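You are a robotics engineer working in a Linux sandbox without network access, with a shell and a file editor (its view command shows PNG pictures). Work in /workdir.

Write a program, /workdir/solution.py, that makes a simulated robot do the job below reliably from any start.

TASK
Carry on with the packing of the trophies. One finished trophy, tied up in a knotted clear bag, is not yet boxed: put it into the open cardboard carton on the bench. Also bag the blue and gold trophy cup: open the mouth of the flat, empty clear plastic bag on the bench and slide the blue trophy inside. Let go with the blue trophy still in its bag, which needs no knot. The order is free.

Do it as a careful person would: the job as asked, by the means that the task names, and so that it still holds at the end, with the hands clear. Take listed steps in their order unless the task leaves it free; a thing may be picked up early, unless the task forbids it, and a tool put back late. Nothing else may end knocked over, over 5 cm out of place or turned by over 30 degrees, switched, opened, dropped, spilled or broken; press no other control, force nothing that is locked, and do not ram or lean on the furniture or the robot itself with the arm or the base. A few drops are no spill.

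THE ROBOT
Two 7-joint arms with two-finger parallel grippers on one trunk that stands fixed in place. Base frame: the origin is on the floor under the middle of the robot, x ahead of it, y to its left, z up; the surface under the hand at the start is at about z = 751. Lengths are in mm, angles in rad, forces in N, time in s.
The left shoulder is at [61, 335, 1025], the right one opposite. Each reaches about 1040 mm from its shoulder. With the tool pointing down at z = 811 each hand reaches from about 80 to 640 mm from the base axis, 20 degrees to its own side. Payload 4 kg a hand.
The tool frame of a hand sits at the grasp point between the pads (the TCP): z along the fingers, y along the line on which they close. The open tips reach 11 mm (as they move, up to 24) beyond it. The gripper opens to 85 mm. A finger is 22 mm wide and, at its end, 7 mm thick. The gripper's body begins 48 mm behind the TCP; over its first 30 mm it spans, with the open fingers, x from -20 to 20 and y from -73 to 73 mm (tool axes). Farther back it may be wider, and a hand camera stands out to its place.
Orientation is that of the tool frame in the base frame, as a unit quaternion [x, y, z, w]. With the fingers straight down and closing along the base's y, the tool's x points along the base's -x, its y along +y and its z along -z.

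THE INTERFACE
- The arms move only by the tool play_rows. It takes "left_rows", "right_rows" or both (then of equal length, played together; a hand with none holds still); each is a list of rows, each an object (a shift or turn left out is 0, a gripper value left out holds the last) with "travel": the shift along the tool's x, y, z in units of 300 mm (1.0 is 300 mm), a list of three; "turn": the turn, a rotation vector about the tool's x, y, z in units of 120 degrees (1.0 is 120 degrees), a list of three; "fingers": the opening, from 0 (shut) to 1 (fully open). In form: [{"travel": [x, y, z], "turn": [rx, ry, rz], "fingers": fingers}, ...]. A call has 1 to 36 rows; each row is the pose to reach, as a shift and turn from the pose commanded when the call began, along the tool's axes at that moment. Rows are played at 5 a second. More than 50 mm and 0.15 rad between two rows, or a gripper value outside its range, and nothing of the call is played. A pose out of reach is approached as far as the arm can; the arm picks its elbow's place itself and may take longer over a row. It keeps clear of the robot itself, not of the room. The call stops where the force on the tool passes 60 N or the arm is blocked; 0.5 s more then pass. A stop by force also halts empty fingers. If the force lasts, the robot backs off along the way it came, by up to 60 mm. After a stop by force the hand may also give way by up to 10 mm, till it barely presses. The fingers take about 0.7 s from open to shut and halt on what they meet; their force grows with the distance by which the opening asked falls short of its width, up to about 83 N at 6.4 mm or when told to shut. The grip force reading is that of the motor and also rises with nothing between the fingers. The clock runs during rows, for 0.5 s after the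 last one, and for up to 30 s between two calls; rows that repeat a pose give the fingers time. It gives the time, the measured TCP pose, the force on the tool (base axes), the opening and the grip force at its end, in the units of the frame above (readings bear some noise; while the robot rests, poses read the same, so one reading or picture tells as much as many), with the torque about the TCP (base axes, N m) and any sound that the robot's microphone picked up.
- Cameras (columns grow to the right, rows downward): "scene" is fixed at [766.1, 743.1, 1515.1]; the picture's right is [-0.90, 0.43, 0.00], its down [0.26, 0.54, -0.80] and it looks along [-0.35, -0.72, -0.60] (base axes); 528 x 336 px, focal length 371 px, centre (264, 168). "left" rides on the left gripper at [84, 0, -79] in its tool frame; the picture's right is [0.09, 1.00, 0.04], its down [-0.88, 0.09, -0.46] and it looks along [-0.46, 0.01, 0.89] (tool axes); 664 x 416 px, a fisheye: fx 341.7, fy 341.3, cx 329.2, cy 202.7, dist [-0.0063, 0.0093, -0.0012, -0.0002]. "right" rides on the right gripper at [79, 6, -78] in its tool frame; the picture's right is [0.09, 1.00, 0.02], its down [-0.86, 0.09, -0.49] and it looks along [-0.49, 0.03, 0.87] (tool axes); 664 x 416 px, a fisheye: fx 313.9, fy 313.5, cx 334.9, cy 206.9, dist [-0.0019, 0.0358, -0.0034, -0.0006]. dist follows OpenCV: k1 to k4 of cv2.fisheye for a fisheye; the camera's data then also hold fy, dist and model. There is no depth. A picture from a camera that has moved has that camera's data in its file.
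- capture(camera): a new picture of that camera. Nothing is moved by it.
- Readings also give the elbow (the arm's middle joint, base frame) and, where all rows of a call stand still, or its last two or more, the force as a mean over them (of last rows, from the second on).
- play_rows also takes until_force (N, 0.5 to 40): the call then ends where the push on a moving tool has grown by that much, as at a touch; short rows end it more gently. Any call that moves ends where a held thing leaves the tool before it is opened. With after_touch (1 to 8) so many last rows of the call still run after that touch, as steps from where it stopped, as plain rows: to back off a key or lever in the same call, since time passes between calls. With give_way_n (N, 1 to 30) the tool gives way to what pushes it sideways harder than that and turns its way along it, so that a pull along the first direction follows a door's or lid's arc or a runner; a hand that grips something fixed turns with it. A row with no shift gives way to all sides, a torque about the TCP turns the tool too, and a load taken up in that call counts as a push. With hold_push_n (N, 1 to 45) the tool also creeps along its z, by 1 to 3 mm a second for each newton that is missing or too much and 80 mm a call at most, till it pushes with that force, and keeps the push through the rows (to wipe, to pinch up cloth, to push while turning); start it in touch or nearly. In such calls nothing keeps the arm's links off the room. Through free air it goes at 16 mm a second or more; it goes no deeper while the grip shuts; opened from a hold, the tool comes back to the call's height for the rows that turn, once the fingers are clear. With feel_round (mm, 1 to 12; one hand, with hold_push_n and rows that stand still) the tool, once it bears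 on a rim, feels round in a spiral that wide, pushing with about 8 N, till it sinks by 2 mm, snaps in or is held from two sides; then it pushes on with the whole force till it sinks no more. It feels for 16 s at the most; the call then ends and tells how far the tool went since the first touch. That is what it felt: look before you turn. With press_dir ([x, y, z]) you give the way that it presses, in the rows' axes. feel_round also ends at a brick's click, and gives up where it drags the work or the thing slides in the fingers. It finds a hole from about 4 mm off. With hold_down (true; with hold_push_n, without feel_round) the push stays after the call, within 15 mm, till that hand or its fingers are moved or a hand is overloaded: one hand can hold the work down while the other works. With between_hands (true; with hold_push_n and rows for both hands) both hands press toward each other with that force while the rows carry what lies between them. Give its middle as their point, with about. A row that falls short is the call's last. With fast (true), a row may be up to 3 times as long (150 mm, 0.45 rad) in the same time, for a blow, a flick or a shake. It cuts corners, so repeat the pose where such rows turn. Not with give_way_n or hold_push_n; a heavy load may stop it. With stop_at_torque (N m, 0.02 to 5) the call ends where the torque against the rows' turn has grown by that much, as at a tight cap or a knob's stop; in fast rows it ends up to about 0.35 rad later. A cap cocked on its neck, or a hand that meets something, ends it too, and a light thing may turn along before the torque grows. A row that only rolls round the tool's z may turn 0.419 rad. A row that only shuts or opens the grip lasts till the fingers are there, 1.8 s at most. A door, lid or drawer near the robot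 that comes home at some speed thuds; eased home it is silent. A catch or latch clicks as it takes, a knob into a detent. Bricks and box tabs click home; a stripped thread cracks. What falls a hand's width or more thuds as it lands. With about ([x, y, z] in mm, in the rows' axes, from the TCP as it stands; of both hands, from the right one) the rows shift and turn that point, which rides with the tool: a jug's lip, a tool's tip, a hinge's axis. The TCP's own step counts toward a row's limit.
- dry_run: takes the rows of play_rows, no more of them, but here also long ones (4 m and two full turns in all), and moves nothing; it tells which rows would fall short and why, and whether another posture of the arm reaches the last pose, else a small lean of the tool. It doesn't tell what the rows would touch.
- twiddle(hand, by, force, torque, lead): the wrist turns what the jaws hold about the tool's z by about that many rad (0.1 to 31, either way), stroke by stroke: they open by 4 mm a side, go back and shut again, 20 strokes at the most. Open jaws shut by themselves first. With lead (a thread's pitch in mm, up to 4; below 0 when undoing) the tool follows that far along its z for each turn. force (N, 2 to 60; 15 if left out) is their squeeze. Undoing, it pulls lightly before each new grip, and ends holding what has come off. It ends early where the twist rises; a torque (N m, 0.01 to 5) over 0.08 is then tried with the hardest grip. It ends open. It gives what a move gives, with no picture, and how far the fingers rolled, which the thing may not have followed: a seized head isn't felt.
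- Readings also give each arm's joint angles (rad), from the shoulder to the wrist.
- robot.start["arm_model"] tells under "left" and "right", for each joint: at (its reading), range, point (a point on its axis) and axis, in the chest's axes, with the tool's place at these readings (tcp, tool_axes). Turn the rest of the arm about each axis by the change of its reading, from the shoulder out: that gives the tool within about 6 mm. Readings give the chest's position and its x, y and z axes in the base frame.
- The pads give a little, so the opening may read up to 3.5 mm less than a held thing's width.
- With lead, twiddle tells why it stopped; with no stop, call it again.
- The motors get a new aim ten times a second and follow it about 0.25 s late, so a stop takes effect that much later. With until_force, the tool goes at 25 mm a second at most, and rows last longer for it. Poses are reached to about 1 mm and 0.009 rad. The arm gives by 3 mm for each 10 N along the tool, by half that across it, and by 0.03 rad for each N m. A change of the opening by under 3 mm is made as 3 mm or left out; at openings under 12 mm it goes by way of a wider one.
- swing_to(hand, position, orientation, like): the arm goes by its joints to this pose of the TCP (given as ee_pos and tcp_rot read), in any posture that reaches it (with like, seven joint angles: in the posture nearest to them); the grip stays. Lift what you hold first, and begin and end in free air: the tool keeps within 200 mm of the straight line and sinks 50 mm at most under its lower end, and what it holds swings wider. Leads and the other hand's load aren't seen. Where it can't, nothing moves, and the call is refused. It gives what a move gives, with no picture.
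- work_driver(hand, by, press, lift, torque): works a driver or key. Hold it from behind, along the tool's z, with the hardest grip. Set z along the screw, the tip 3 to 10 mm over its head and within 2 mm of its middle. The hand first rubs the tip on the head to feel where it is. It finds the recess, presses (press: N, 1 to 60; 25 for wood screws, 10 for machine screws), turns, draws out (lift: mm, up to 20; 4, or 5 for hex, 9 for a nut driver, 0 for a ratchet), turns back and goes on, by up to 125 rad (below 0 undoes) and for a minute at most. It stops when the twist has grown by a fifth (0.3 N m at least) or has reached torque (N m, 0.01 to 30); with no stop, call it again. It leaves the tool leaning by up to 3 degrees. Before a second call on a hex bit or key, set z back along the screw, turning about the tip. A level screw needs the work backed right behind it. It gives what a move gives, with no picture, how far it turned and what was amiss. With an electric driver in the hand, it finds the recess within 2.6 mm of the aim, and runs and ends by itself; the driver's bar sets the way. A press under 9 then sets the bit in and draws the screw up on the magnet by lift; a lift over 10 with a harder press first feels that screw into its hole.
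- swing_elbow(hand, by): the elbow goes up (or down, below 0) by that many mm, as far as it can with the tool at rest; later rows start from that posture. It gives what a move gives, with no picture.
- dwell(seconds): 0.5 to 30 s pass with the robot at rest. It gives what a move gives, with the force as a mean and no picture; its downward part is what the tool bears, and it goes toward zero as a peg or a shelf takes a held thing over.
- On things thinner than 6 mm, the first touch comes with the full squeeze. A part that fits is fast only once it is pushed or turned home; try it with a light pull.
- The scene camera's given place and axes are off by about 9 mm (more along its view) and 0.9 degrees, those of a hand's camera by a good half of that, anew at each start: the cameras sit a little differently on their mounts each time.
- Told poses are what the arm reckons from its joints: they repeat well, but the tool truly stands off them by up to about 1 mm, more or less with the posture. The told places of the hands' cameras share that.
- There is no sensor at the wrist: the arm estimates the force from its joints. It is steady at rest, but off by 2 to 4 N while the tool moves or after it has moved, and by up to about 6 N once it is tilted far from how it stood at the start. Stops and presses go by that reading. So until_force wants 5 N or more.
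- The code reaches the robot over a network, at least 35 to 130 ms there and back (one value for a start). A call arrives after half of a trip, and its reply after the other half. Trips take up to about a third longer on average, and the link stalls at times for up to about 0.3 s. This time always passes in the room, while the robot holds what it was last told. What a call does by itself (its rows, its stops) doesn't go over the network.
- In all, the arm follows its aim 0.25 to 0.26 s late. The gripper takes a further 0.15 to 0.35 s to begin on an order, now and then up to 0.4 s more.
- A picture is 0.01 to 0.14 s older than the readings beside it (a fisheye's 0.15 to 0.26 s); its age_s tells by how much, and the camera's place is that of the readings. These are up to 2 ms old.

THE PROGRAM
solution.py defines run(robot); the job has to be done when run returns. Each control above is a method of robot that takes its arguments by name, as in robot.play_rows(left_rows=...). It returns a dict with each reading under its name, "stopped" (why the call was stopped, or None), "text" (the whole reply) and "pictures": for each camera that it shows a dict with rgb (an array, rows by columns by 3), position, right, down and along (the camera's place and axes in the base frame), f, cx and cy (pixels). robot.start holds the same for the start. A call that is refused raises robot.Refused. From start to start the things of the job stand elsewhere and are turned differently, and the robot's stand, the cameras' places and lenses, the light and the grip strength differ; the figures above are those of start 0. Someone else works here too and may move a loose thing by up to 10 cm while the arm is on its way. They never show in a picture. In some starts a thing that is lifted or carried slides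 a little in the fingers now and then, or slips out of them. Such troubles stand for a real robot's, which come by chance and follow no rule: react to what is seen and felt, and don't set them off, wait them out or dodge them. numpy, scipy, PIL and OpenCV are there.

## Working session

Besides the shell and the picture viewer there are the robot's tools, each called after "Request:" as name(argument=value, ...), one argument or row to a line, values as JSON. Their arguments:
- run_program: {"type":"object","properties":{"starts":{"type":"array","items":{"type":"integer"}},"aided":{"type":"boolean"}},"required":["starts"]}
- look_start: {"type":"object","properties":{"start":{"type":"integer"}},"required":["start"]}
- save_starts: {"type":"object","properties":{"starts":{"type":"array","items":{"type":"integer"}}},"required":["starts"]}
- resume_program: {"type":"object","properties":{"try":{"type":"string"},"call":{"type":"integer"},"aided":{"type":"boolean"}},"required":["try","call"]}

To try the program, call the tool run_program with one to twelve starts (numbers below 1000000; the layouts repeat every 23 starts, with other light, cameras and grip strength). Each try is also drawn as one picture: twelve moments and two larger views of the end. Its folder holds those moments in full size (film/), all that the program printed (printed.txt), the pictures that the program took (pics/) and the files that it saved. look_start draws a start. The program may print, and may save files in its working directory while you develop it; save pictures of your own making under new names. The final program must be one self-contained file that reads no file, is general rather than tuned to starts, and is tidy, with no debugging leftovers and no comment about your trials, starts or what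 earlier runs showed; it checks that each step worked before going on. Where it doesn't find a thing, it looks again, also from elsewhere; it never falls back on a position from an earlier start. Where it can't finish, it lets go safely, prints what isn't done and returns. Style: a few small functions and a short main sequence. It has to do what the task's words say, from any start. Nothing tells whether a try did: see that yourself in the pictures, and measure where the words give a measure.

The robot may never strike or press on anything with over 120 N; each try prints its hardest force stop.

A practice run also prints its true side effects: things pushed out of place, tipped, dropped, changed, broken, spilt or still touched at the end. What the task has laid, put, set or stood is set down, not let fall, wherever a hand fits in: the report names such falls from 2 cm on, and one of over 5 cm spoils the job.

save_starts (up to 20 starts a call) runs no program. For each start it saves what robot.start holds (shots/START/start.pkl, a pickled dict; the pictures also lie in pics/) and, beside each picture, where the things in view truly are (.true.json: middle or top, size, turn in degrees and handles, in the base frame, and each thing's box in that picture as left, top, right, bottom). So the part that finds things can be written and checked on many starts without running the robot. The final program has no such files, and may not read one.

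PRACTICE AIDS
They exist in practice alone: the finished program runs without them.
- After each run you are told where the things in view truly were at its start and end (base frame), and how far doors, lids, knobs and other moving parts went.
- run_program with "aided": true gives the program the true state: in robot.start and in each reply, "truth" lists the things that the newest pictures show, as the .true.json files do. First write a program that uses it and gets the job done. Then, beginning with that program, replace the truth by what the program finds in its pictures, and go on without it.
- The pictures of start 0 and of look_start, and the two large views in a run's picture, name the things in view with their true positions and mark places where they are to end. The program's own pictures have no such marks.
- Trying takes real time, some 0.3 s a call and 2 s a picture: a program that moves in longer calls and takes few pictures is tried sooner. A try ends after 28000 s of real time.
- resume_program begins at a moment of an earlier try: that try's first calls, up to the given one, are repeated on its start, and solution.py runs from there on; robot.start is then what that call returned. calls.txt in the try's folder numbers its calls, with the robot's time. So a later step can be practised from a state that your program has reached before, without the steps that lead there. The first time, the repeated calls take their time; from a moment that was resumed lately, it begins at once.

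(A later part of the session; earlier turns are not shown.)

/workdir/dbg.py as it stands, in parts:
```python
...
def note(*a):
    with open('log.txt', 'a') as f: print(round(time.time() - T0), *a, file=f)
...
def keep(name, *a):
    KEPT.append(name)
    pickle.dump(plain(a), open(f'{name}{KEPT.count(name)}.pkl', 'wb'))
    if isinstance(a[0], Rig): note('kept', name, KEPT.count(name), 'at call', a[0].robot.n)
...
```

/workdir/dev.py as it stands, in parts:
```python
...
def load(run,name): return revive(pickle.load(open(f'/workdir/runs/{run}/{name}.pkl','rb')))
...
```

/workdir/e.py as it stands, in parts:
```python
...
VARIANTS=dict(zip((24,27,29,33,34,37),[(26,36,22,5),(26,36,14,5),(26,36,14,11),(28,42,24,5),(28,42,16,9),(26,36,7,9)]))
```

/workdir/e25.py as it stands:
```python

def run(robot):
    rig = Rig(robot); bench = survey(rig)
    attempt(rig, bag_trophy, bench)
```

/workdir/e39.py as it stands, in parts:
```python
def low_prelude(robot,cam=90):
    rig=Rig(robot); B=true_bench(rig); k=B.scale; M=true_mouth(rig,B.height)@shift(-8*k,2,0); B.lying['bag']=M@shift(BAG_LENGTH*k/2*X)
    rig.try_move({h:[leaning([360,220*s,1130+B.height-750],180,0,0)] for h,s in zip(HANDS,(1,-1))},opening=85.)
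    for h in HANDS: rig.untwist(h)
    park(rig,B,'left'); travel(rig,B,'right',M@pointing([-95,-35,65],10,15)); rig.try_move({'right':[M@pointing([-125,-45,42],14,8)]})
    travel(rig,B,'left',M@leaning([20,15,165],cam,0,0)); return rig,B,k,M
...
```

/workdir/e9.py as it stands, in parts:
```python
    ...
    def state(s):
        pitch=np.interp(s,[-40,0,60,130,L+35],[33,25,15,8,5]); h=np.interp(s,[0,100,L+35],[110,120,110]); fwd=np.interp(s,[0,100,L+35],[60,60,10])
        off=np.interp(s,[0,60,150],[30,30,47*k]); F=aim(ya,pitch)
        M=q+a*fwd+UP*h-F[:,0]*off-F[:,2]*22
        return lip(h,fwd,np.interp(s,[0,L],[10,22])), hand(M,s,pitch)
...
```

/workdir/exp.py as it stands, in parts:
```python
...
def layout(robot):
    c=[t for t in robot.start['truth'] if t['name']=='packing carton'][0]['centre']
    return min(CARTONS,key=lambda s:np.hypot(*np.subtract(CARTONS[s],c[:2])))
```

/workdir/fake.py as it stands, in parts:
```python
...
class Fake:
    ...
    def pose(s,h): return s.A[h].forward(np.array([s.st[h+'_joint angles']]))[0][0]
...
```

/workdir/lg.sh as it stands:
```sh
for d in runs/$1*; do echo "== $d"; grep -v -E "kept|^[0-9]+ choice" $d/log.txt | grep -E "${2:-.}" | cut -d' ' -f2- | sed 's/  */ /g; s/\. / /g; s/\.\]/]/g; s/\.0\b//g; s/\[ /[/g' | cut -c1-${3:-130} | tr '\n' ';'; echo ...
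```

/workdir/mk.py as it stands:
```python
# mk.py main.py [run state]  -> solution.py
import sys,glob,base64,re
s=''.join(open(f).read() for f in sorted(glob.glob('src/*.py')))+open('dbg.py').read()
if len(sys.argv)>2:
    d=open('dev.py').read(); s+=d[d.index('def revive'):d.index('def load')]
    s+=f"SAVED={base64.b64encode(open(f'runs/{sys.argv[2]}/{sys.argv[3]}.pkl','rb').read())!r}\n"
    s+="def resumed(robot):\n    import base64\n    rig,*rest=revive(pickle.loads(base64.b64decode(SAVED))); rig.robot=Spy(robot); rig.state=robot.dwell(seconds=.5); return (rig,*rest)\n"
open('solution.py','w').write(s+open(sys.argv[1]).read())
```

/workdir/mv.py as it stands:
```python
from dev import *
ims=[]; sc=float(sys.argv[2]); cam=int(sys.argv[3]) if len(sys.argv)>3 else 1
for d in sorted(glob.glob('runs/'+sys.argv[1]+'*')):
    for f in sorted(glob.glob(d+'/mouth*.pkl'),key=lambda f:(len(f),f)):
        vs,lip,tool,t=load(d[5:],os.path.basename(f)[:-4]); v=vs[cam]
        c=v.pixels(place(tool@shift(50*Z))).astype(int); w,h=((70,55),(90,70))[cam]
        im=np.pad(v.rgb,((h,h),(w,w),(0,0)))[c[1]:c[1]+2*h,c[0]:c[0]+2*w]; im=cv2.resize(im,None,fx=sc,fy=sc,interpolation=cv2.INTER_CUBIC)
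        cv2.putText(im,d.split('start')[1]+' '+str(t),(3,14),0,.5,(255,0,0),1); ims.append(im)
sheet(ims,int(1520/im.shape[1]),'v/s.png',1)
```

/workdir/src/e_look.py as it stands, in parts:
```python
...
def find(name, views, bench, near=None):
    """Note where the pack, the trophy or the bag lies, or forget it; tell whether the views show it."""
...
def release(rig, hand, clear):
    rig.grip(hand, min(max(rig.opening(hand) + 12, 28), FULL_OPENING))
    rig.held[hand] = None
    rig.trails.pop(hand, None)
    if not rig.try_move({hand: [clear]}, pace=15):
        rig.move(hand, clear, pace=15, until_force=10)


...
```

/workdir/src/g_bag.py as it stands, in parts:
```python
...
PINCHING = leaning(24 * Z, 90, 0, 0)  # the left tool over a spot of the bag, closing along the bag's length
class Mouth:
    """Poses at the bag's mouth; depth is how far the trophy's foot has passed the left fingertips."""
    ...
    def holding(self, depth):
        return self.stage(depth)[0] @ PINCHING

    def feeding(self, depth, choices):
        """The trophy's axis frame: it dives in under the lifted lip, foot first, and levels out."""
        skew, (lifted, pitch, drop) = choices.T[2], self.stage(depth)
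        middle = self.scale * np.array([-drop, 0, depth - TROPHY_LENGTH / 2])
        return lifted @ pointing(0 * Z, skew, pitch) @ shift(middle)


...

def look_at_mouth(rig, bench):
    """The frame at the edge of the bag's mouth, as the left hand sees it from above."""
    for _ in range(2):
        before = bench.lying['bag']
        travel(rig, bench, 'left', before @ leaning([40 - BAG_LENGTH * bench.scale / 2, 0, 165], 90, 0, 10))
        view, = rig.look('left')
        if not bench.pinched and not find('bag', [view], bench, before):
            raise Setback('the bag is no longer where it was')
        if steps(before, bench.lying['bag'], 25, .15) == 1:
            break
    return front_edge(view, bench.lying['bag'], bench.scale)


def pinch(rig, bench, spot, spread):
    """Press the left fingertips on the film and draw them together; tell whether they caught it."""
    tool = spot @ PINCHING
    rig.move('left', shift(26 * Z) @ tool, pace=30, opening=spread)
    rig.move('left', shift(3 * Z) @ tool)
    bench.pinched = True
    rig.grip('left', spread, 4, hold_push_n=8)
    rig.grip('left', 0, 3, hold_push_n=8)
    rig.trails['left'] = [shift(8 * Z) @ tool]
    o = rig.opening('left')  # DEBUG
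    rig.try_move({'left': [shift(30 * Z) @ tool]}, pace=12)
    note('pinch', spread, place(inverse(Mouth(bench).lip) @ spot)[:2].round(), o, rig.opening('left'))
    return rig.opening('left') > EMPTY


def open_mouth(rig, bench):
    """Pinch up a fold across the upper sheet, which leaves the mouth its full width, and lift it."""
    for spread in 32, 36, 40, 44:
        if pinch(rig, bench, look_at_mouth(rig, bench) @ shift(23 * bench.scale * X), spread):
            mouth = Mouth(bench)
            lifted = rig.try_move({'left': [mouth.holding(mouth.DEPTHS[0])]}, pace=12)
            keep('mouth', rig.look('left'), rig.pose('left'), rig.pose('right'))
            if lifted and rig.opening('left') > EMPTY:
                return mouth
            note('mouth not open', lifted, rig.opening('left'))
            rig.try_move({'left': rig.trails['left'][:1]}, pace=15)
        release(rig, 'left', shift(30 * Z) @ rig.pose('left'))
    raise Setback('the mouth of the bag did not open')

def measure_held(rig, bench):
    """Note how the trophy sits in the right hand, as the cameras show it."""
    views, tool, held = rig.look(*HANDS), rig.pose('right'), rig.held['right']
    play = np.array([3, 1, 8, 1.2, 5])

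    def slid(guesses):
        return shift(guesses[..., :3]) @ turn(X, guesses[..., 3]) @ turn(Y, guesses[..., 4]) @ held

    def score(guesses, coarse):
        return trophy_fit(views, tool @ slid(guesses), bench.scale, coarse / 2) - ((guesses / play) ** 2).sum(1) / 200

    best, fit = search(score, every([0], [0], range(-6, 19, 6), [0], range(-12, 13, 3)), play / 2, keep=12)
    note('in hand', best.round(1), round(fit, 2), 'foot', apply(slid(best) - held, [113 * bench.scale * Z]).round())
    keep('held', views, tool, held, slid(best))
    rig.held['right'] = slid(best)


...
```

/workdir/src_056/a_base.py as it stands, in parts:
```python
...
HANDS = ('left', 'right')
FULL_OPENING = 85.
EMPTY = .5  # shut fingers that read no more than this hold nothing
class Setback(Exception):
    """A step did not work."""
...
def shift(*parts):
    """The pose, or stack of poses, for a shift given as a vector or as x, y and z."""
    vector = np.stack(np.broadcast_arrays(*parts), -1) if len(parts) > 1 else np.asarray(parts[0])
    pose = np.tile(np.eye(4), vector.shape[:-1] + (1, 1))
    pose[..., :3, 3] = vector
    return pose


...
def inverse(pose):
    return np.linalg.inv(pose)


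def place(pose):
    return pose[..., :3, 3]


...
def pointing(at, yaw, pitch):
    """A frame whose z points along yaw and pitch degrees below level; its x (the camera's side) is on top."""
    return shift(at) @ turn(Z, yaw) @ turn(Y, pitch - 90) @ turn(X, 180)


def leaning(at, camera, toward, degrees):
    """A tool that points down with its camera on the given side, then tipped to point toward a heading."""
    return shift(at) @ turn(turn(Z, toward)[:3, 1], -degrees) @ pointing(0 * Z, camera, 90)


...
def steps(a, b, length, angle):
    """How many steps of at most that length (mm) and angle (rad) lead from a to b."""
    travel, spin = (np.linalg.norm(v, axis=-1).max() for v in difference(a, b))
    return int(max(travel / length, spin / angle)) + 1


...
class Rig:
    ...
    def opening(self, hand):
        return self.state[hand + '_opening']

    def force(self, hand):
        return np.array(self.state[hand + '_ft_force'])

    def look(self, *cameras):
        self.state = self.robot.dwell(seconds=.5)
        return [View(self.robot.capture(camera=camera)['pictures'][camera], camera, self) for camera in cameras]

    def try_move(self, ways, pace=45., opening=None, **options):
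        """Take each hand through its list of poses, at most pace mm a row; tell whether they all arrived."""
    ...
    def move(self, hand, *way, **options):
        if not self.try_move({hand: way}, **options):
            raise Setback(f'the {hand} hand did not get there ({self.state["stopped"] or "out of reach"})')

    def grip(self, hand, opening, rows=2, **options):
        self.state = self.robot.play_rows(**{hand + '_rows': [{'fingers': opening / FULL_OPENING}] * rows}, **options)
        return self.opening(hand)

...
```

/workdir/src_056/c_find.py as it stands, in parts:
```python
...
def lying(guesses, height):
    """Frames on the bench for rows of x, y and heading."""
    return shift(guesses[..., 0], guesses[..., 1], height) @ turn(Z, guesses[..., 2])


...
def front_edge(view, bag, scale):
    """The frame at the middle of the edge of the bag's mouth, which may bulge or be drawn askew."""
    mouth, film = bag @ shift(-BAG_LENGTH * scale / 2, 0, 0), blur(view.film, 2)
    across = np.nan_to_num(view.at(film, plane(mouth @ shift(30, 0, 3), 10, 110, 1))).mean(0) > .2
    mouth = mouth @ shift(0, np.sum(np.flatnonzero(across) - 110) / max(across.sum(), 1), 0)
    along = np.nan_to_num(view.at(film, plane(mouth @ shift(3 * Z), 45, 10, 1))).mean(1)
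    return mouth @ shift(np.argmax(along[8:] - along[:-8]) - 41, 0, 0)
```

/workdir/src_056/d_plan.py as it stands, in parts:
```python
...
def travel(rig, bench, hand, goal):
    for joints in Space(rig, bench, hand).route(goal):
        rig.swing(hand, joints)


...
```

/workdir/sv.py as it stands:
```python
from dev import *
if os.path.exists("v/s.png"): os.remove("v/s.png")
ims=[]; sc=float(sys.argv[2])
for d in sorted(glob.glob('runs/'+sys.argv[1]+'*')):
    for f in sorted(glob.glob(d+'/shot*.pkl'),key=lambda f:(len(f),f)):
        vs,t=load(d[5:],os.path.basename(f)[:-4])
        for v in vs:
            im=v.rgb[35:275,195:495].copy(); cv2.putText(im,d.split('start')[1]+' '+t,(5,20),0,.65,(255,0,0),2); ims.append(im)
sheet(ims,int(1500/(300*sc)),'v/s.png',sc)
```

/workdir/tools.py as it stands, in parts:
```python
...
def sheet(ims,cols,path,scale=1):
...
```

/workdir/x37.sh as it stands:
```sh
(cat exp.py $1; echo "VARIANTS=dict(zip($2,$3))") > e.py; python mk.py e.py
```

Request:
run_program(
  starts=[24,27,29,33,34,37],
  aided=true,
)

```text
start 24: the program ran to its end; ended at 61 s after 30 calls; force stops 0; side effects: bag is still touched; stock cup lies mostly off the cloth; picture: runs/064_start24/film.png
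truly, at the start (base frame, mm): knotted trophy pack middle [386.0, 374.0, 891.0], turned 9.0 degrees; packing carton middle [770.0, -505.0, 945.0], turned -13.0 degrees; trophy cup middle [406.0, -204.0, 901.0], turned 90.0 degrees; clear plastic bag middle [725.0, 93.0, 867.0]; packing carton left flap middle [566.0, -457.0, 1093.0], turned to 125.1 degrees (shut 0.0, open 125.0)
truly, at the end (base frame, mm): knotted trophy pack middle [386.0, 374.0, 891.0], turned 9.0 degrees; packing carton middle [770.0, -505.0, 945.0], turned -13.0 degrees; trophy cup middle [406.0, -204.0, 901.0], turned 90.0 degrees; clear plastic bag middle [697.0, 98.0, 893.0]; trophy cup middle [614.0, 414.0, 901.0], turned -99.0 degrees; trophy cup middle [906.0, 293.0, 910.0], turned 161.0 degrees
truly, parts that move: packing carton left flap turns from 0 (shut) to 125 (open) degrees: 125.1 at the start, 125.1 to 125.1 on the way, 125.1 at the end

start 27: the program ran to its end; ended at 50 s after 29 calls; force stops 0; side effects: bag is still touched; stock cup lies mostly off the cloth; picture: runs/064_start27/film.png
truly, at the start (base frame, mm): knotted trophy pack middle [561.0, 432.0, 859.0], turned -3.0 degrees; packing carton middle [931.0, -489.0, 911.0], turned -113.0 degrees; trophy cup middle [509.0, -110.0, 869.0], turned 66.0 degrees; clear plastic bag middle [839.0, 147.0, 836.0]
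truly, at the end (base frame, mm): knotted trophy pack middle [561.0, 432.0, 859.0], turned -3.0 degrees; packing carton middle [931.0, -489.0, 911.0], turned -113.0 degrees; trophy cup middle [509.0, -110.0, 869.0], turned 66.0 degrees; clear plastic bag middle [815.0, 160.0, 861.0]; trophy cup middle [760.0, 465.0, 869.0], turned -105.0 degrees; trophy cup middle [1030.0, 324.0, 878.0], turned 156.0 degrees; weighing tray middle [1124.0, 71.0, 855.0], turned -5.0 degrees

start 29: the program ran to its end; ended at 61 s after 33 calls; force stops 0; side effects: stock cup lies mostly off the cloth; picture: runs/064_start29/film.png
truly, at the start (base frame, mm): knotted trophy pack middle [393.0, 397.0, 855.0], turned 5.0 degrees; packing carton middle [859.0, -574.0, 907.0], turned -41.0 degrees; trophy cup middle [400.0, -184.0, 864.0], turned 89.0 degrees; clear plastic bag middle [714.0, 103.0, 831.0]
truly, at the end (base frame, mm): knotted trophy pack middle [393.0, 397.0, 855.0], turned 5.0 degrees; packing carton middle [859.0, -574.0, 907.0], turned -41.0 degrees; trophy cup middle [400.0, -184.0, 864.0], turned 89.0 degrees; clear plastic bag middle [704.0, 115.0, 831.0]; trophy cup middle [610.0, 418.0, 864.0], turned -81.0 degrees; trophy cup middle [893.0, 294.0, 873.0], turned -162.0 degrees; weighing tray middle [1009.0, 48.0, 851.0], turned -1.0 degrees
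truly, parts that move: packing carton left flap turns from 0 (shut) to 125 (open) degrees: 125.1 at the start, 125.1 to 125.1 on the way, 125.1 at the end

start 33: the program ran to its end; ended at 58 s after 29 calls; force stops 0; side effects: bag is still touched; stock cup lies mostly off the cloth; picture: runs/064_start33/film.png
truly, at the start (base frame, mm): knotted trophy pack middle [391.0, 399.0, 892.0], turned 19.0 degrees; packing carton middle [850.0, -436.0, 946.0], turned 43.0 degrees; trophy cup middle [427.0, -174.0, 902.0], turned 92.0 degrees; clear plastic bag middle [732.0, 134.0, 868.0]; packing carton rear flap middle [737.0, -314.0, 1112.0], turned to 96.0 degrees (shut 0.0, open 110.0)
truly, at the end (base frame, mm): knotted trophy pack middle [391.0, 399.0, 892.0], turned 19.0 degrees; packing carton middle [850.0, -436.0, 946.0], turned 43.0 degrees; trophy cup middle [427.0, -174.0, 902.0], turned 92.0 degrees; clear plastic bag middle [702.0, 131.0, 896.0]; trophy cup middle [609.0, 451.0, 902.0], turned -97.0 degrees; trophy cup middle [905.0, 341.0, 911.0], turned 163.0 degrees
truly, parts that move: packing carton rear flap turns from 0 (shut) to 110 (open) degrees: 96 at the start, 96 to 96 on the way, 96 at the end

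start 34: the program ran to its end; ended at 54 s after 30 calls; force stops 0; side effects: bag is still touched; stock cup lies mostly off the cloth; picture: runs/064_start34/film.png
truly, at the start (base frame, mm): knotted trophy pack middle [339.0, 346.0, 844.0], turned 6.0 degrees; packing carton middle [738.0, -484.0, 896.0], turned 83.0 degrees; trophy cup middle [370.0, -187.0, 853.0], turned 72.0 degrees; clear plastic bag middle [669.0, 106.0, 821.0]; packing carton rear flap middle [578.0, -465.0, 1057.0], turned to 96.0 degrees (shut 0.0, open 110.0)
truly, at the end (base frame, mm): knotted trophy pack middle [339.0, 346.0, 844.0], turned 6.0 degrees; packing carton middle [738.0, -484.0, 896.0], turned 83.0 degrees; trophy cup middle [370.0, -187.0, 853.0], turned 72.0 degrees; clear plastic bag middle [640.0, 98.0, 849.0]; trophy cup middle [554.0, 414.0, 853.0], turned -98.0 degrees; trophy cup middle [839.0, 304.0, 862.0], turned 162.0 degrees; weighing tray middle [962.0, 63.0, 839.0], turned 1.0 degrees
truly, parts that move: packing carton rear flap turns from 0 (shut) to 110 (open) degrees: 96 at the start, 96 to 96 on the way, 96 at the end; packing carton right flap turns from 0 (shut) to 110 (open) degrees: 104 at the start, 104 to 104 on the way, 104 at the end

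start 37: the program ran to its end; ended at 57 s after 30 calls; force stops 0; side effects: bag is still touched; stock cup lies mostly off the cloth; picture: runs/064_start37/film.png
truly, at the start (base frame, mm): knotted trophy pack middle [333.0, 365.0, 881.0], turned 22.0 degrees; packing carton middle [903.0, -524.0, 934.0], turned -78.0 degrees; trophy cup middle [362.0, -211.0, 890.0], turned 92.0 degrees; clear plastic bag middle [664.0, 95.0, 857.0]
truly, at the end (base frame, mm): knotted trophy pack middle [333.0, 365.0, 881.0], turned 22.0 degrees; packing carton middle [903.0, -524.0, 934.0], turned -78.0 degrees; trophy cup middle [362.0, -211.0, 890.0], turned 92.0 degrees; clear plastic bag middle [635.0, 96.0, 882.0]; trophy cup middle [543.0, 408.0, 890.0], turned -78.0 degrees; trophy cup middle [835.0, 300.0, 899.0], turned 163.0 degrees
```

```bash
cd /workdir && bash lg.sh 064 | grep -v ==; python mv.py 064 1.72; cp v/s.png v/a.png; python sv.py 064 .8; cat > st.py <<'EOF'
from PIL import Image
a,b=Image.open('v/a.png'),Image.open('v/s.png'); c=Image.new('RGB',(max(a.width,b.width),a.height+b.height)); c.paste(a,(0,0)); c.paste(b,(0,a.height)); c.save('v/s.png')
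EOF
python st.py
```

```text
pressed 20;(26, 36, 22, 5) 21.2;
pressed 19;(26, 36, 14, 5) 13.2;
pressed 23;(26, 36, 14, 11) 12.3;
pressed 19;(28, 42, 24, 5) 23;
pressed 20;(28, 42, 16, 9) 15.2;
pressed 20;(26, 36, 7, 9) 5.6;Traceback (most recent call last):
  File "/workdir/mv.py", line 5, in <module>
    vs,lip,tool,t=load(d[5:],os.path.basename(f)[:-4]); v=vs[cam]
                                                          ~~^^^^^
IndexError: list index out of range
```

View /workdir/v/s.png

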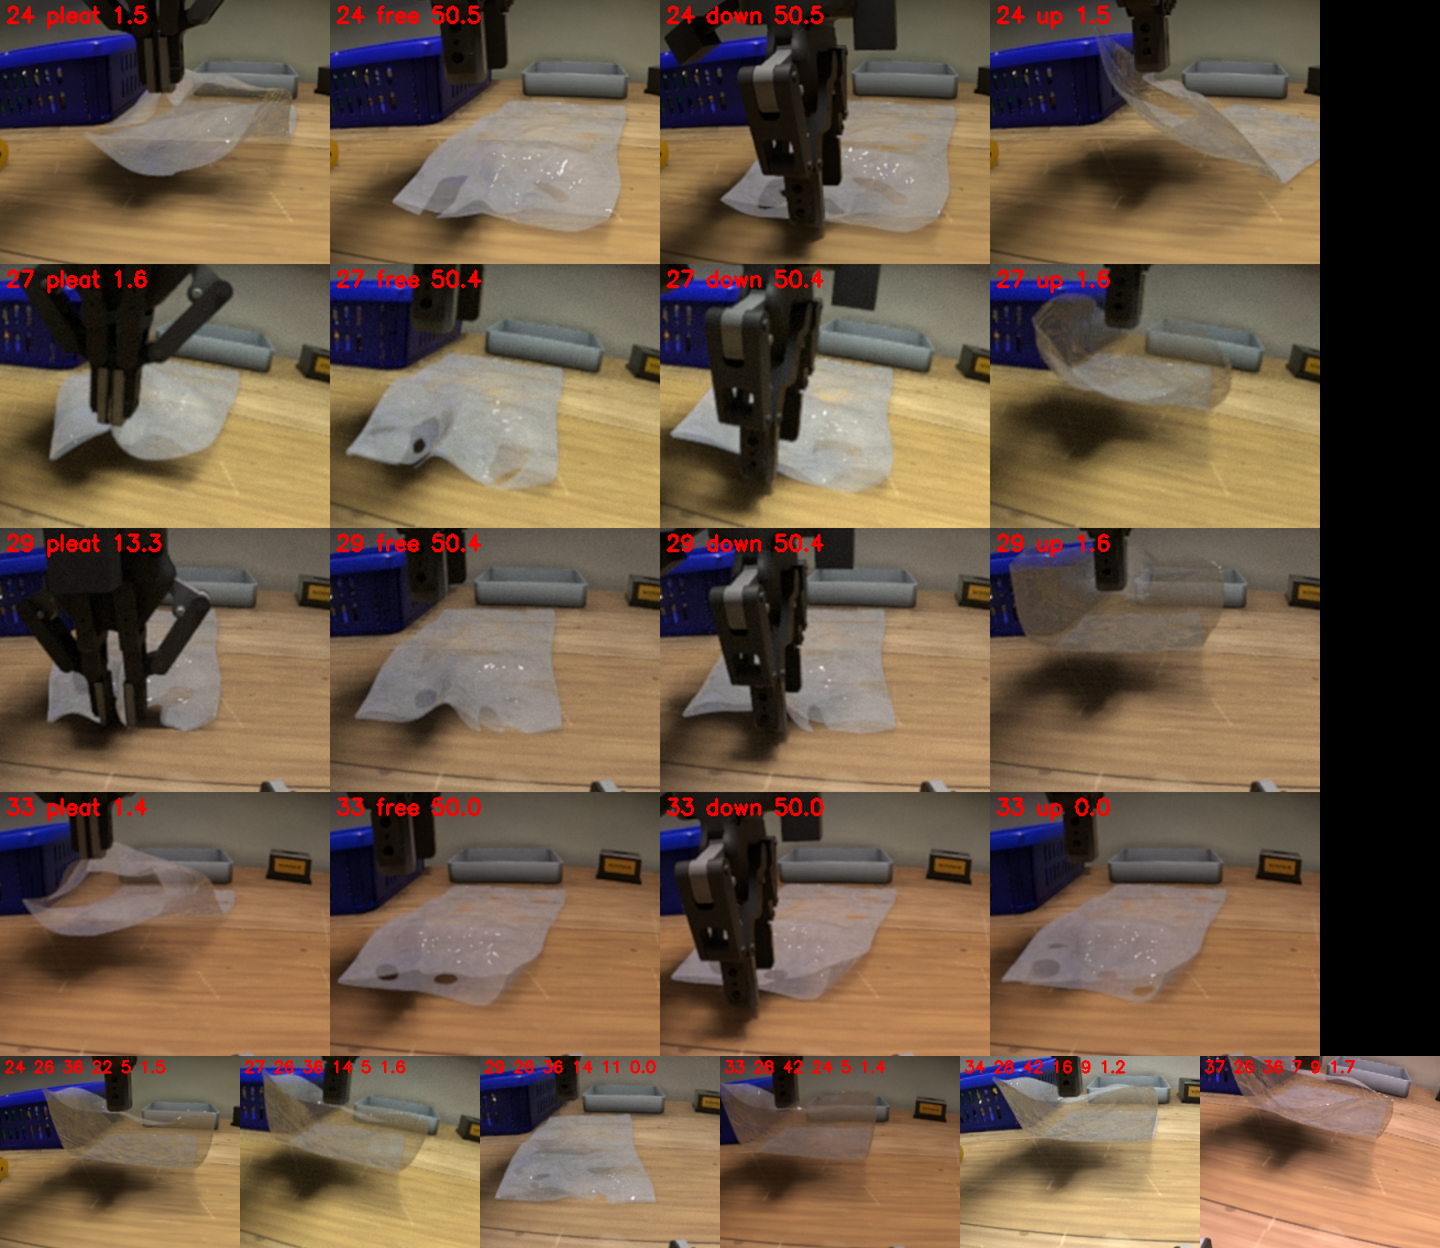

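```bash
cd /workdir && python mv.py 064 1.75 0
```

```text
(no output)
```

View /workdir/v/s.png

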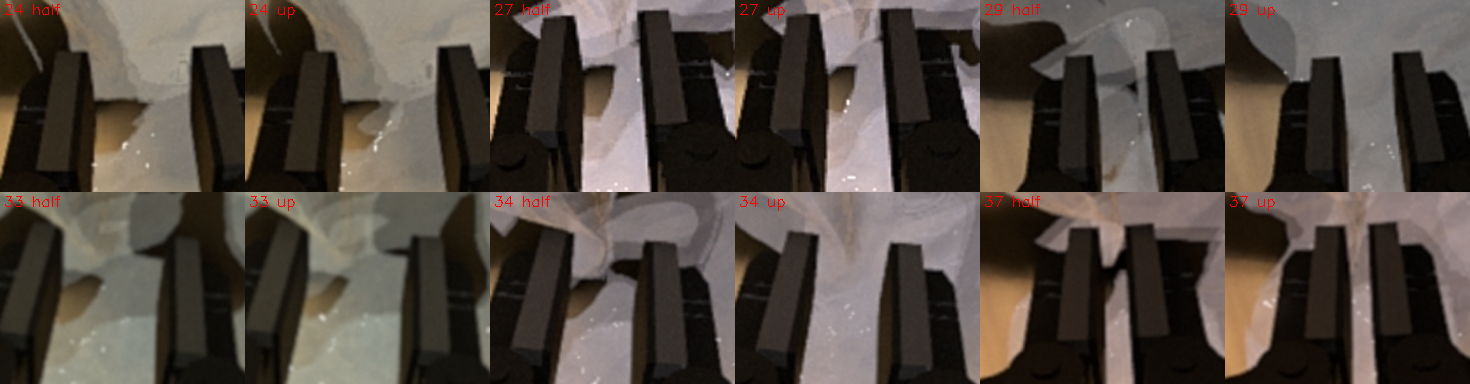

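```bash
cd /workdir && sed -n '1,7p' e39.py >> exp.py && cat > e40.py <<'EOF'

def run(robot):
    rig,B,k,M=low_prelude(robot); inset,spread,push=V=VARIANTS[layout(robot)]
    tool=M@shift(inset*k*X)@PINCHING; o=[]
    rig.move('left', shift(26 * Z) @ tool, pace=30, opening=spread*k); rig.move('left', shift(3 * Z) @ tool)
    for a,n,p in (spread*k,4,max(push,6)),(spread*k,4,push),(0,3,push): o+=[rig.grip('left',a,n,hold_push_n=p),f"z{rig.pose('left')[2,3]-B.height:.1f}f{rig.force('left')[2]:.0f}"]
    rig.try_move({'left':[shift(30*Z)@tool,Mouth(B).holding(-75)]},pace=12)
    keep('shot',rig.look('right'),' '.join(map(str,[*V,rig.opening("left")]))); note(V,*o)
EOF
bash x37.sh e40.py "(24,27,29,33,34,37)" "[(25,35,2),(25,35,2),(25,35,18),(25,35,18),(25,35,32),(25,35,32)]"; sed -i 's/rgb\[35:275,195:495\]/rgb[25:225,195:495]/' sv.py; python fake.py 24
```

```text
24 ok [ 0.4  0.7  0.   1.1 -0.   1.4 -2. ] [ 1.4  1.   0.   2.3 -1.1 -1.5 -0.1]
```

Request:
run_program(
  starts=[24,27,29,33,34,37],
  aided=true,
)

```text
start 24: the program ran to its end; ended at 54 s after 25 calls; force stops 0; side effects: stock cup lies mostly off the cloth; picture: runs/065_start24/film.png
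truly, at the start (base frame, mm): knotted trophy pack middle [386.0, 374.0, 891.0], turned 9.0 degrees; packing carton middle [770.0, -505.0, 945.0], turned -13.0 degrees; trophy cup middle [406.0, -204.0, 901.0], turned 90.0 degrees; clear plastic bag middle [725.0, 93.0, 867.0]; packing carton left flap middle [566.0, -457.0, 1093.0], turned to 125.1 degrees (shut 0.0, open 125.0)
truly, at the end (base frame, mm): knotted trophy pack middle [386.0, 374.0, 891.0], turned 9.0 degrees; packing carton middle [770.0, -505.0, 945.0], turned -13.0 degrees; trophy cup middle [406.0, -204.0, 901.0], turned 90.0 degrees; clear plastic bag middle [729.0, 93.0, 867.0]; trophy cup middle [614.0, 414.0, 901.0], turned -99.0 degrees; trophy cup middle [906.0, 293.0, 910.0], turned 161.0 degrees
truly, parts that move: packing carton left flap turns from 0 (shut) to 125 (open) degrees: 125.1 at the start, 125.1 to 125.1 on the way, 125.1 at the end

start 27: the program ran to its end; ended at 51 s after 24 calls; force stops 0; side effects: bag is still touched; stock cup lies mostly off the cloth; picture: runs/065_start27/film.png
truly, at the start (base frame, mm): knotted trophy pack middle [561.0, 432.0, 859.0], turned -3.0 degrees; packing carton middle [931.0, -489.0, 911.0], turned -113.0 degrees; trophy cup middle [509.0, -110.0, 869.0], turned 66.0 degrees; clear plastic bag middle [839.0, 147.0, 836.0]
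truly, at the end (base frame, mm): knotted trophy pack middle [561.0, 432.0, 859.0], turned -3.0 degrees; packing carton middle [931.0, -489.0, 911.0], turned -113.0 degrees; trophy cup middle [509.0, -110.0, 869.0], turned 66.0 degrees; clear plastic bag middle [811.0, 147.0, 858.0]; trophy cup middle [760.0, 465.0, 869.0], turned -105.0 degrees; trophy cup middle [1030.0, 324.0, 878.0], turned 156.0 degrees; weighing tray middle [1124.0, 71.0, 855.0], turned -5.0 degrees

start 29: the program ran to its end; ended at 62 s after 29 calls; force stops 0; side effects: bag is still touched; stock cup lies mostly off the cloth; picture: runs/065_start29/film.png
truly, at the start (base frame, mm): knotted trophy pack middle [393.0, 397.0, 855.0], turned 5.0 degrees; packing carton middle [859.0, -574.0, 907.0], turned -41.0 degrees; trophy cup middle [400.0, -184.0, 864.0], turned 89.0 degrees; clear plastic bag middle [714.0, 103.0, 831.0]
truly, at the end (base frame, mm): knotted trophy pack middle [393.0, 397.0, 855.0], turned 5.0 degrees; packing carton middle [859.0, -574.0, 907.0], turned -41.0 degrees; trophy cup middle [400.0, -184.0, 864.0], turned 89.0 degrees; clear plastic bag middle [686.0, 106.0, 854.0]; trophy cup middle [610.0, 418.0, 864.0], turned -81.0 degrees; trophy cup middle [893.0, 294.0, 873.0], turned -162.0 degrees; weighing tray middle [1009.0, 48.0, 851.0], turned -1.0 degrees
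truly, parts that move: packing carton left flap turns from 0 (shut) to 125 (open) degrees: 125.1 at the start, 125.1 to 125.1 on the way, 125.1 at the end

start 33: the program ran to its end; ended at 54 s after 24 calls; force stops 0; side effects: bag is still touched; stock cup lies mostly off the cloth; picture: runs/065_start33/film.png
truly, at the start (base frame, mm): knotted trophy pack middle [391.0, 399.0, 892.0], turned 19.0 degrees; packing carton middle [850.0, -436.0, 946.0], turned 43.0 degrees; trophy cup middle [427.0, -174.0, 902.0], turned 92.0 degrees; clear plastic bag middle [732.0, 134.0, 868.0]; packing carton rear flap middle [737.0, -314.0, 1112.0], turned to 96.0 degrees (shut 0.0, open 110.0)
truly, at the end (base frame, mm): knotted trophy pack middle [391.0, 399.0, 892.0], turned 19.0 degrees; packing carton middle [850.0, -436.0, 946.0], turned 43.0 degrees; trophy cup middle [427.0, -174.0, 902.0], turned 92.0 degrees; clear plastic bag middle [703.0, 137.0, 891.0]; trophy cup middle [609.0, 451.0, 902.0], turned -97.0 degrees; trophy cup middle [905.0, 341.0, 911.0], turned 163.0 degrees
truly, parts that move: packing carton rear flap turns from 0 (shut) to 110 (open) degrees: 96 at the start, 96 to 96 on the way, 96 at the end

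start 34: the program ran to its end; ended at 54 s after 25 calls; force stops 0; side effects: bag is still touched; stock cup lies mostly off the cloth; picture: runs/065_start34/film.png
truly, at the start (base frame, mm): knotted trophy pack middle [339.0, 346.0, 844.0], turned 6.0 degrees; packing carton middle [738.0, -484.0, 896.0], turned 83.0 degrees; trophy cup middle [370.0, -187.0, 853.0], turned 72.0 degrees; clear plastic bag middle [669.0, 106.0, 821.0]; packing carton rear flap middle [578.0, -465.0, 1057.0], turned to 96.0 degrees (shut 0.0, open 110.0)
truly, at the end (base frame, mm): knotted trophy pack middle [339.0, 346.0, 844.0], turned 6.0 degrees; packing carton middle [738.0, -484.0, 896.0], turned 83.0 degrees; trophy cup middle [370.0, -187.0, 853.0], turned 72.0 degrees; clear plastic bag middle [645.0, 110.0, 839.0]; trophy cup middle [554.0, 414.0, 853.0], turned -98.0 degrees; trophy cup middle [839.0, 304.0, 862.0], turned 162.0 degrees; weighing tray middle [962.0, 63.0, 839.0], turned 1.0 degrees
truly, parts that move: packing carton rear flap turns from 0 (shut) to 110 (open) degrees: 96 at the start, 96 to 96 on the way, 96 at the end; packing carton right flap turns from 0 (shut) to 110 (open) degrees: 104 at the start, 104 to 104 on the way, 104 at the end

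start 37: the program ran to its end; ended at 53 s after 25 calls; force stops 0; side effects: bag is still touched; stock cup lies mostly off the cloth; picture: runs/065_start37/film.png
truly, at the start (base frame, mm): knotted trophy pack middle [333.0, 365.0, 881.0], turned 22.0 degrees; packing carton middle [903.0, -524.0, 934.0], turned -78.0 degrees; trophy cup middle [362.0, -211.0, 890.0], turned 92.0 degrees; clear plastic bag middle [664.0, 95.0, 857.0]
truly, at the end (base frame, mm): knotted trophy pack middle [333.0, 365.0, 881.0], turned 22.0 degrees; packing carton middle [903.0, -524.0, 934.0], turned -78.0 degrees; trophy cup middle [362.0, -211.0, 890.0], turned 92.0 degrees; clear plastic bag middle [636.0, 108.0, 874.0]; trophy cup middle [543.0, 408.0, 890.0], turned -78.0 degrees; trophy cup middle [835.0, 300.0, 899.0], turned 163.0 degrees
```

```bash
cd /workdir && bash lg.sh 065 | grep -v ==; python sv.py 065 .83
```

```text
(25, 35, 2) 40 z23.4f6 40 z24.3f2 0 z24.8f2;
(25, 35, 2) 38.4 z23.2f6 38.4 z23.3f2 1.2 z25.0f2;
(25, 35, 18) 39.6 z23.2f17 40 z23.2f17 1.6 z25.1f17;
(25, 35, 18) 40.7 z24.0f18 40.7 z24.0f18 4 z25.9f17;
(25, 35, 32) 38.8 z23.9f30 38.8 z23.9f32 3.1 z25.5f32;
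(25, 35, 32) 40.9 z22.4f29 40.9 z22.4f32 6.4 z24.3f32;
```

View /workdir/v/s.png

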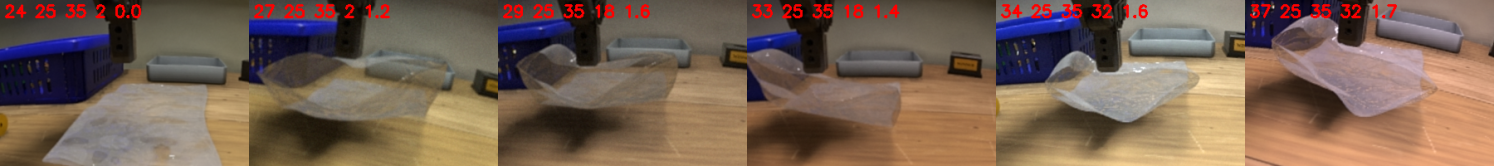

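```bash
cd /workdir && cat > zs.py <<'EOF'
from dev import *
ims=[]
for r in sys.argv[1:]:
  for d in sorted(glob.glob('runs/'+r+'*')):
    f=sorted(glob.glob(d+'/shot*.pkl'),key=lambda f:(len(f),f))[-1]
    (v,),t=load(d[5:],os.path.basename(f)[:-4]); a=np.float32(v.rgb[55:185,185:455]); lo,hi=np.percentile(a,[2,99.5],axis=(0,1))
    im=cv2.resize(np.uint8(np.clip((a-lo)/(hi-lo),0,1)*255),None,fx=1.4,fy=1.4,interpolation=cv2.INTER_CUBIC); cv2.putText(im,d.split('start')[1]+': '+t,(3,176),0,.5,(255,0,0),1); ims.append(im)
sheet(ims,4,'v/s.png',1)
EOF
python zs.py 065_start27 065_start29 065_start34 065_start37
```

```text
(no output)
```

View /workdir/v/s.png

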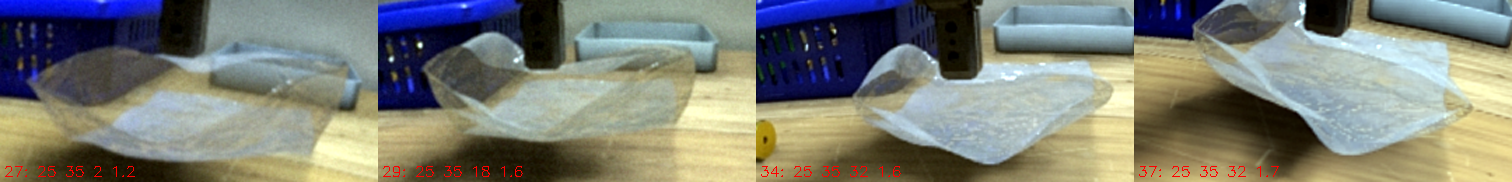

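```bash
cd /workdir && python - <<'EOF'
import re
p='src/g_bag.py'; s=open(p).read()
a=s.index('def look_at_mouth'); b=s.index('def measure_held')
s=s[:a]+'''def look_at_mouth(rig, bench):
    """The frame at the edge of the bag's mouth, as the left hand sees it between its open fingers."""
    rig.grip('left', FULL_OPENING)
    for _ in range(2):
        before = bench.lying['bag']
        travel(rig, bench, 'left', Mouth(bench).lip @ leaning([20, 15, 165], 90, 0, 0))
        view, = rig.look('left')
        if not bench.pinched and not find('bag', [view], bench, before):
            raise Setback('the bag is no longer where it was')
        if steps(before, bench.lying['bag'], 25, .15) == 1:
            break
    return front_edge(view, bench.lying['bag'], bench.scale)


def pinch(rig, bench, spot, spread):
    """Draw the left fingertips together on the film, pressing so firmly that the lower sheet stays on the bench."""
    tool = spot @ PINCHING
    rig.move('left', shift(26 * Z) @ tool, pace=30, opening=spread)
    rig.move('left', shift(3 * Z) @ tool)
    bench.pinched = True
    for opening in spread, 0:
        rig.grip('left', opening, 5, hold_push_n=32)
    rig.trails['left'] = [shift(8 * Z) @ tool]
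    o = rig.opening('left')  # DEBUG
    rig.try_move({'left': [shift(30 * Z) @ tool]}, pace=12)
    note('pinch', round(spread), place(inverse(Mouth(bench).lip) @ spot)[:2].round(), o, rig.opening('left'), rig.state['left_finger_force'])
    return rig.opening('left') > EMPTY


def open_mouth(rig, bench):
    """Pinch up a fold across the upper sheet, which leaves the mouth its full width, and lift it."""
    for spread in 35, 38, 41:
        if pinch(rig, bench, look_at_mouth(rig, bench) @ shift(25 * bench.scale * X), spread * bench.scale):
            mouth = Mouth(bench)
            lifted = rig.try_move({'left': [mouth.holding(mouth.DEPTHS[0])]}, pace=12)
            travel(rig, bench, 'right', mouth.lip @ leaning([-140, -110, 260], 60, 25, 43))
            keep('mouth', rig.look(*HANDS), mouth.lip, rig.pose('left'), round(bench.scale, 2))
            if lifted and rig.opening('left') > EMPTY:
                return mouth
            note('mouth not open', lifted, rig.opening('left'))
            rig.try_move({'left': rig.trails['left'][:1]}, pace=15)
        release(rig, 'left', shift(30 * Z) @ rig.pose('left'))
    raise Setback('the mouth of the bag did not open')


'''+s[b:]
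s=s.replace("return lifted @ pointing(0 * Z, skew, pitch) @ shift(middle)","return lifted @ pointing(-5 * Y, skew, pitch) @ shift(middle)")
open(p,'w').write(s)
EOF
python mk.py e25.py
```

```text
(no output)
```

Request:
run_program(
  starts=[24,27,29,30,32,33],
  aided=true,
)

```text
start 24: the program ran to its end; ended at 192 s after 101 calls; force stops 0; side effects: bag was pushed out of place; stock cup is still touched; bag is still touched; picture: runs/066_start24/film.png
truly, at the start (base frame, mm): knotted trophy pack middle [386.0, 374.0, 891.0], turned 9.0 degrees; packing carton middle [770.0, -505.0, 945.0], turned -13.0 degrees; trophy cup middle [406.0, -204.0, 901.0], turned 90.0 degrees; clear plastic bag middle [725.0, 93.0, 867.0]; packing carton left flap middle [566.0, -457.0, 1093.0], turned to 125.1 degrees (shut 0.0, open 125.0)
truly, at the end (base frame, mm): knotted trophy pack middle [386.0, 374.0, 891.0], turned 9.0 degrees; packing carton middle [770.0, -505.0, 945.0], turned -13.0 degrees; trophy cup middle [617.0, 91.0, 932.0], turned -23.0 degrees; clear plastic bag middle [695.0, 49.0, 939.0]; trophy cup middle [614.0, 414.0, 901.0], turned -99.0 degrees; trophy cup middle [906.0, 293.0, 910.0], turned 161.0 degrees
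truly, parts that move: packing carton left flap turns from 0 (shut) to 125 (open) degrees: 125.1 at the start, 125.1 to 125.1 on the way, 125.1 at the end; packing carton rear flap turns from 0 (shut) to 110 (open) degrees: 96 at the start, 96 to 96 on the way, 96 at the end; packing carton near flap turns from 0 (shut) to 140 (open) degrees: 140.3 at the start, 140.3 to 140.3 on the way, 140.3 at the end
Setback: the trophy did not slide into the bag

start 27: the program ran to its end; ended at 143 s after 66 calls; force stops 0; side effects: stock cup is still touched; bag is still touched; stock cup lies mostly off the cloth; picture: runs/066_start27/film.png
truly, at the start (base frame, mm): knotted trophy pack middle [561.0, 432.0, 859.0], turned -3.0 degrees; packing carton middle [931.0, -489.0, 911.0], turned -113.0 degrees; trophy cup middle [509.0, -110.0, 869.0], turned 66.0 degrees; clear plastic bag middle [839.0, 147.0, 836.0]
truly, at the end (base frame, mm): knotted trophy pack middle [561.0, 432.0, 859.0], turned -3.0 degrees; packing carton middle [931.0, -489.0, 911.0], turned -113.0 degrees; trophy cup middle [504.0, 161.0, 1008.0], turned 5.0 degrees; clear plastic bag middle [807.0, 151.0, 864.0]; trophy cup middle [760.0, 465.0, 869.0], turned -105.0 degrees; trophy cup middle [1030.0, 324.0, 878.0], turned 156.0 degrees; weighing tray middle [1124.0, 71.0, 855.0], turned -5.0 degrees; shallow crate middle [1045.0, 451.0, 891.0], turned -5.0 degrees
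truly, parts that move: packing carton near flap turns from 0 (shut) to 140 (open) degrees: 140.2 at the start, 140.2 to 140.2 on the way, 140.2 at the end; packing carton right flap turns from 0 (shut) to 110 (open) degrees: 104 at the start, 104 to 104 on the way, 104 at the end; packing carton left flap turns from 0 (shut) to 125 (open) degrees: 125.1 at the start, 125.1 to 125.1 on the way, 125.1 at the end
Setback: the right hand did not get there (out of reach)

start 29: the program ran to its end; ended at 202 s after 110 calls; force stops 0; side effects: none; picture: runs/066_start29/film.png
truly, at the start (base frame, mm): knotted trophy pack middle [393.0, 397.0, 855.0], turned 5.0 degrees; packing carton middle [859.0, -574.0, 907.0], turned -41.0 degrees; trophy cup middle [400.0, -184.0, 864.0], turned 89.0 degrees; clear plastic bag middle [714.0, 103.0, 831.0]
truly, at the end (base frame, mm): knotted trophy pack middle [393.0, 397.0, 855.0], turned 5.0 degrees; packing carton middle [859.0, -574.0, 907.0], turned -41.0 degrees; trophy cup middle [688.0, 108.0, 864.0], turned 0.0 degrees; clear plastic bag middle [687.0, 97.0, 859.0]; trophy cup middle [610.0, 418.0, 864.0], turned -81.0 degrees; trophy cup middle [893.0, 294.0, 873.0], turned -162.0 degrees
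truly, parts that move: packing carton left flap turns from 0 (shut) to 125 (open) degrees: 125.1 at the start, 125.1 to 125.1 on the way, 125.1 at the end; packing carton near flap turns from 0 (shut) to 140 (open) degrees: 140.2 at the start, 140.2 to 140.2 on the way, 140.2 at the end; packing carton rear flap turns from 0 (shut) to 110 (open) degrees: 96 at the start, 96 to 96 on the way, 96 at the end

start 30: the program ran to its end; ended at 128 s after 55 calls; force stops 0; side effects: bag is still touched; stock cup lies mostly off the cloth; picture: runs/066_start30/film.png
truly, at the start (base frame, mm): knotted trophy pack middle [313.0, 289.0, 880.0], turned 22.0 degrees; packing carton middle [579.0, -646.0, 934.0], turned -88.0 degrees; trophy cup middle [321.0, -282.0, 890.0], turned 87.0 degrees; clear plastic bag middle [650.0, 2.0, 856.0]; packing carton left flap middle [572.0, -436.0, 1082.0], turned to 125.1 degrees (shut 0.0, open 125.0); packing carton near flap middle [359.0, -653.0, 1072.0], turned to 140.3 degrees (shut 0.0, open 140.0); trophy lid middle [502.0, -514.0, 902.0], turned -75.0 degrees
truly, at the end (base frame, mm): knotted trophy pack middle [313.0, 289.0, 880.0], turned 22.0 degrees; packing carton middle [579.0, -646.0, 934.0], turned -88.0 degrees; trophy cup middle [321.0, -282.0, 890.0], turned 87.0 degrees; clear plastic bag middle [616.0, 11.0, 883.0]; trophy cup middle [554.0, 328.0, 890.0], turned -83.0 degrees; trophy cup middle [840.0, 195.0, 899.0], turned 158.0 degrees; packing carton left flap middle [572.0, -436.0, 1082.0], turned to 125.1 degrees (shut 0.0, open 125.0)
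truly, parts that move: packing carton left flap turns from 0 (shut) to 125 (open) degrees: 125.1 at the start, 125.1 to 125.1 on the way, 125.1 at the end; packing carton near flap turns from 0 (shut) to 140 (open) degrees: 140.3 at the start, 140.3 to 140.3 on the way, 140.3 at the end; packing carton rear flap turns from 0 (shut) to 110 (open) degrees: 96 at the start, 96 to 96 on the way, 96 at the end; packing carton right flap turns from 0 (shut) to 110 (open) degrees: 104 at the start, 104 to 104 on the way, 104 at the end
Setback: the right arm has no clear way

start 32: the program ran to its end; ended at 200 s after 111 calls; force stops 0; side effects: none; picture: runs/066_start32/film.png
truly, at the start (base frame, mm): knotted trophy pack middle [384.0, 313.0, 773.0], turned -1.0 degrees; packing carton middle [686.0, -466.0, 820.0], turned 133.0 degrees; trophy cup middle [405.0, -194.0, 781.0], turned 108.0 degrees; clear plastic bag middle [653.0, 60.0, 751.0]; packing carton right flap middle [577.0, -349.0, 960.0], turned to 104.0 degrees (shut 0.0, open 110.0); packing carton rear flap middle [580.0, -566.0, 965.0], turned to 96.0 degrees (shut 0.0, open 110.0)
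truly, at the end (base frame, mm): knotted trophy pack middle [384.0, 313.0, 773.0], turned -1.0 degrees; packing carton middle [687.0, -466.0, 820.0], turned 133.0 degrees; trophy cup middle [634.0, 59.0, 781.0], turned -3.0 degrees; clear plastic bag middle [624.0, 49.0, 778.0]; trophy cup middle [563.0, 343.0, 781.0], turned -82.0 degrees; trophy cup middle [815.0, 231.0, 789.0], turned 160.0 degrees; shallow crate middle [821.0, 347.0, 801.0], turned -1.0 degrees; trophy cup middle [823.0, 347.0, 789.0], turned -11.0 degrees; weighing tray middle [916.0, 8.0, 767.0], turned -1.0 degrees; packing carton right flap middle [577.0, -349.0, 960.0], turned to 104.0 degrees (shut 0.0, open 110.0); trophy lid middle [933.0, 229.0, 793.0], turned 160.0 degrees
truly, parts that move: packing carton right flap turns from 0 (shut) to 110 (open) degrees: 104 at the start, 104 to 104 on the way, 104 at the end; packing carton rear flap turns from 0 (shut) to 110 (open) degrees: 96 at the start, 96 to 96 on the way, 96 at the end; packing carton near flap turns from 0 (shut) to 140 (open) degrees: 140.3 at the start, 140.3 to 140.3 on the way, 140.3 at the end

start 33: the program ran to its end; ended at 214 s after 117 calls; force stops 0; side effects: bag was pushed out of place; picture: runs/066_start33/film.png
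truly, at the start (base frame, mm): knotted trophy pack middle [391.0, 399.0, 892.0], turned 19.0 degrees; packing carton middle [850.0, -436.0, 946.0], turned 43.0 degrees; trophy cup middle [427.0, -174.0, 902.0], turned 92.0 degrees; clear plastic bag middle [732.0, 134.0, 868.0]; packing carton rear flap middle [737.0, -314.0, 1112.0], turned to 96.0 degrees (shut 0.0, open 110.0)
truly, at the end (base frame, mm): knotted trophy pack middle [391.0, 399.0, 892.0], turned 19.0 degrees; packing carton middle [850.0, -436.0, 946.0], turned 43.0 degrees; trophy cup middle [712.0, 136.0, 902.0], turned -6.0 degrees; clear plastic bag middle [671.0, 146.0, 924.0]; trophy cup middle [609.0, 451.0, 902.0], turned -97.0 degrees; trophy cup middle [905.0, 341.0, 911.0], turned 163.0 degrees
truly, parts that move: packing carton rear flap turns from 0 (shut) to 110 (open) degrees: 96 at the start, 96 to 96 on the way, 96 at the end; packing carton left flap turns from 0 (shut) to 125 (open) degrees: 125.1 at the start, 125.1 to 125.1 on the way, 125.1 at the end; packing carton right flap turns from 0 (shut) to 110 (open) degrees: 104 at the start, 104 to 104 on the way, 104 at the end
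```

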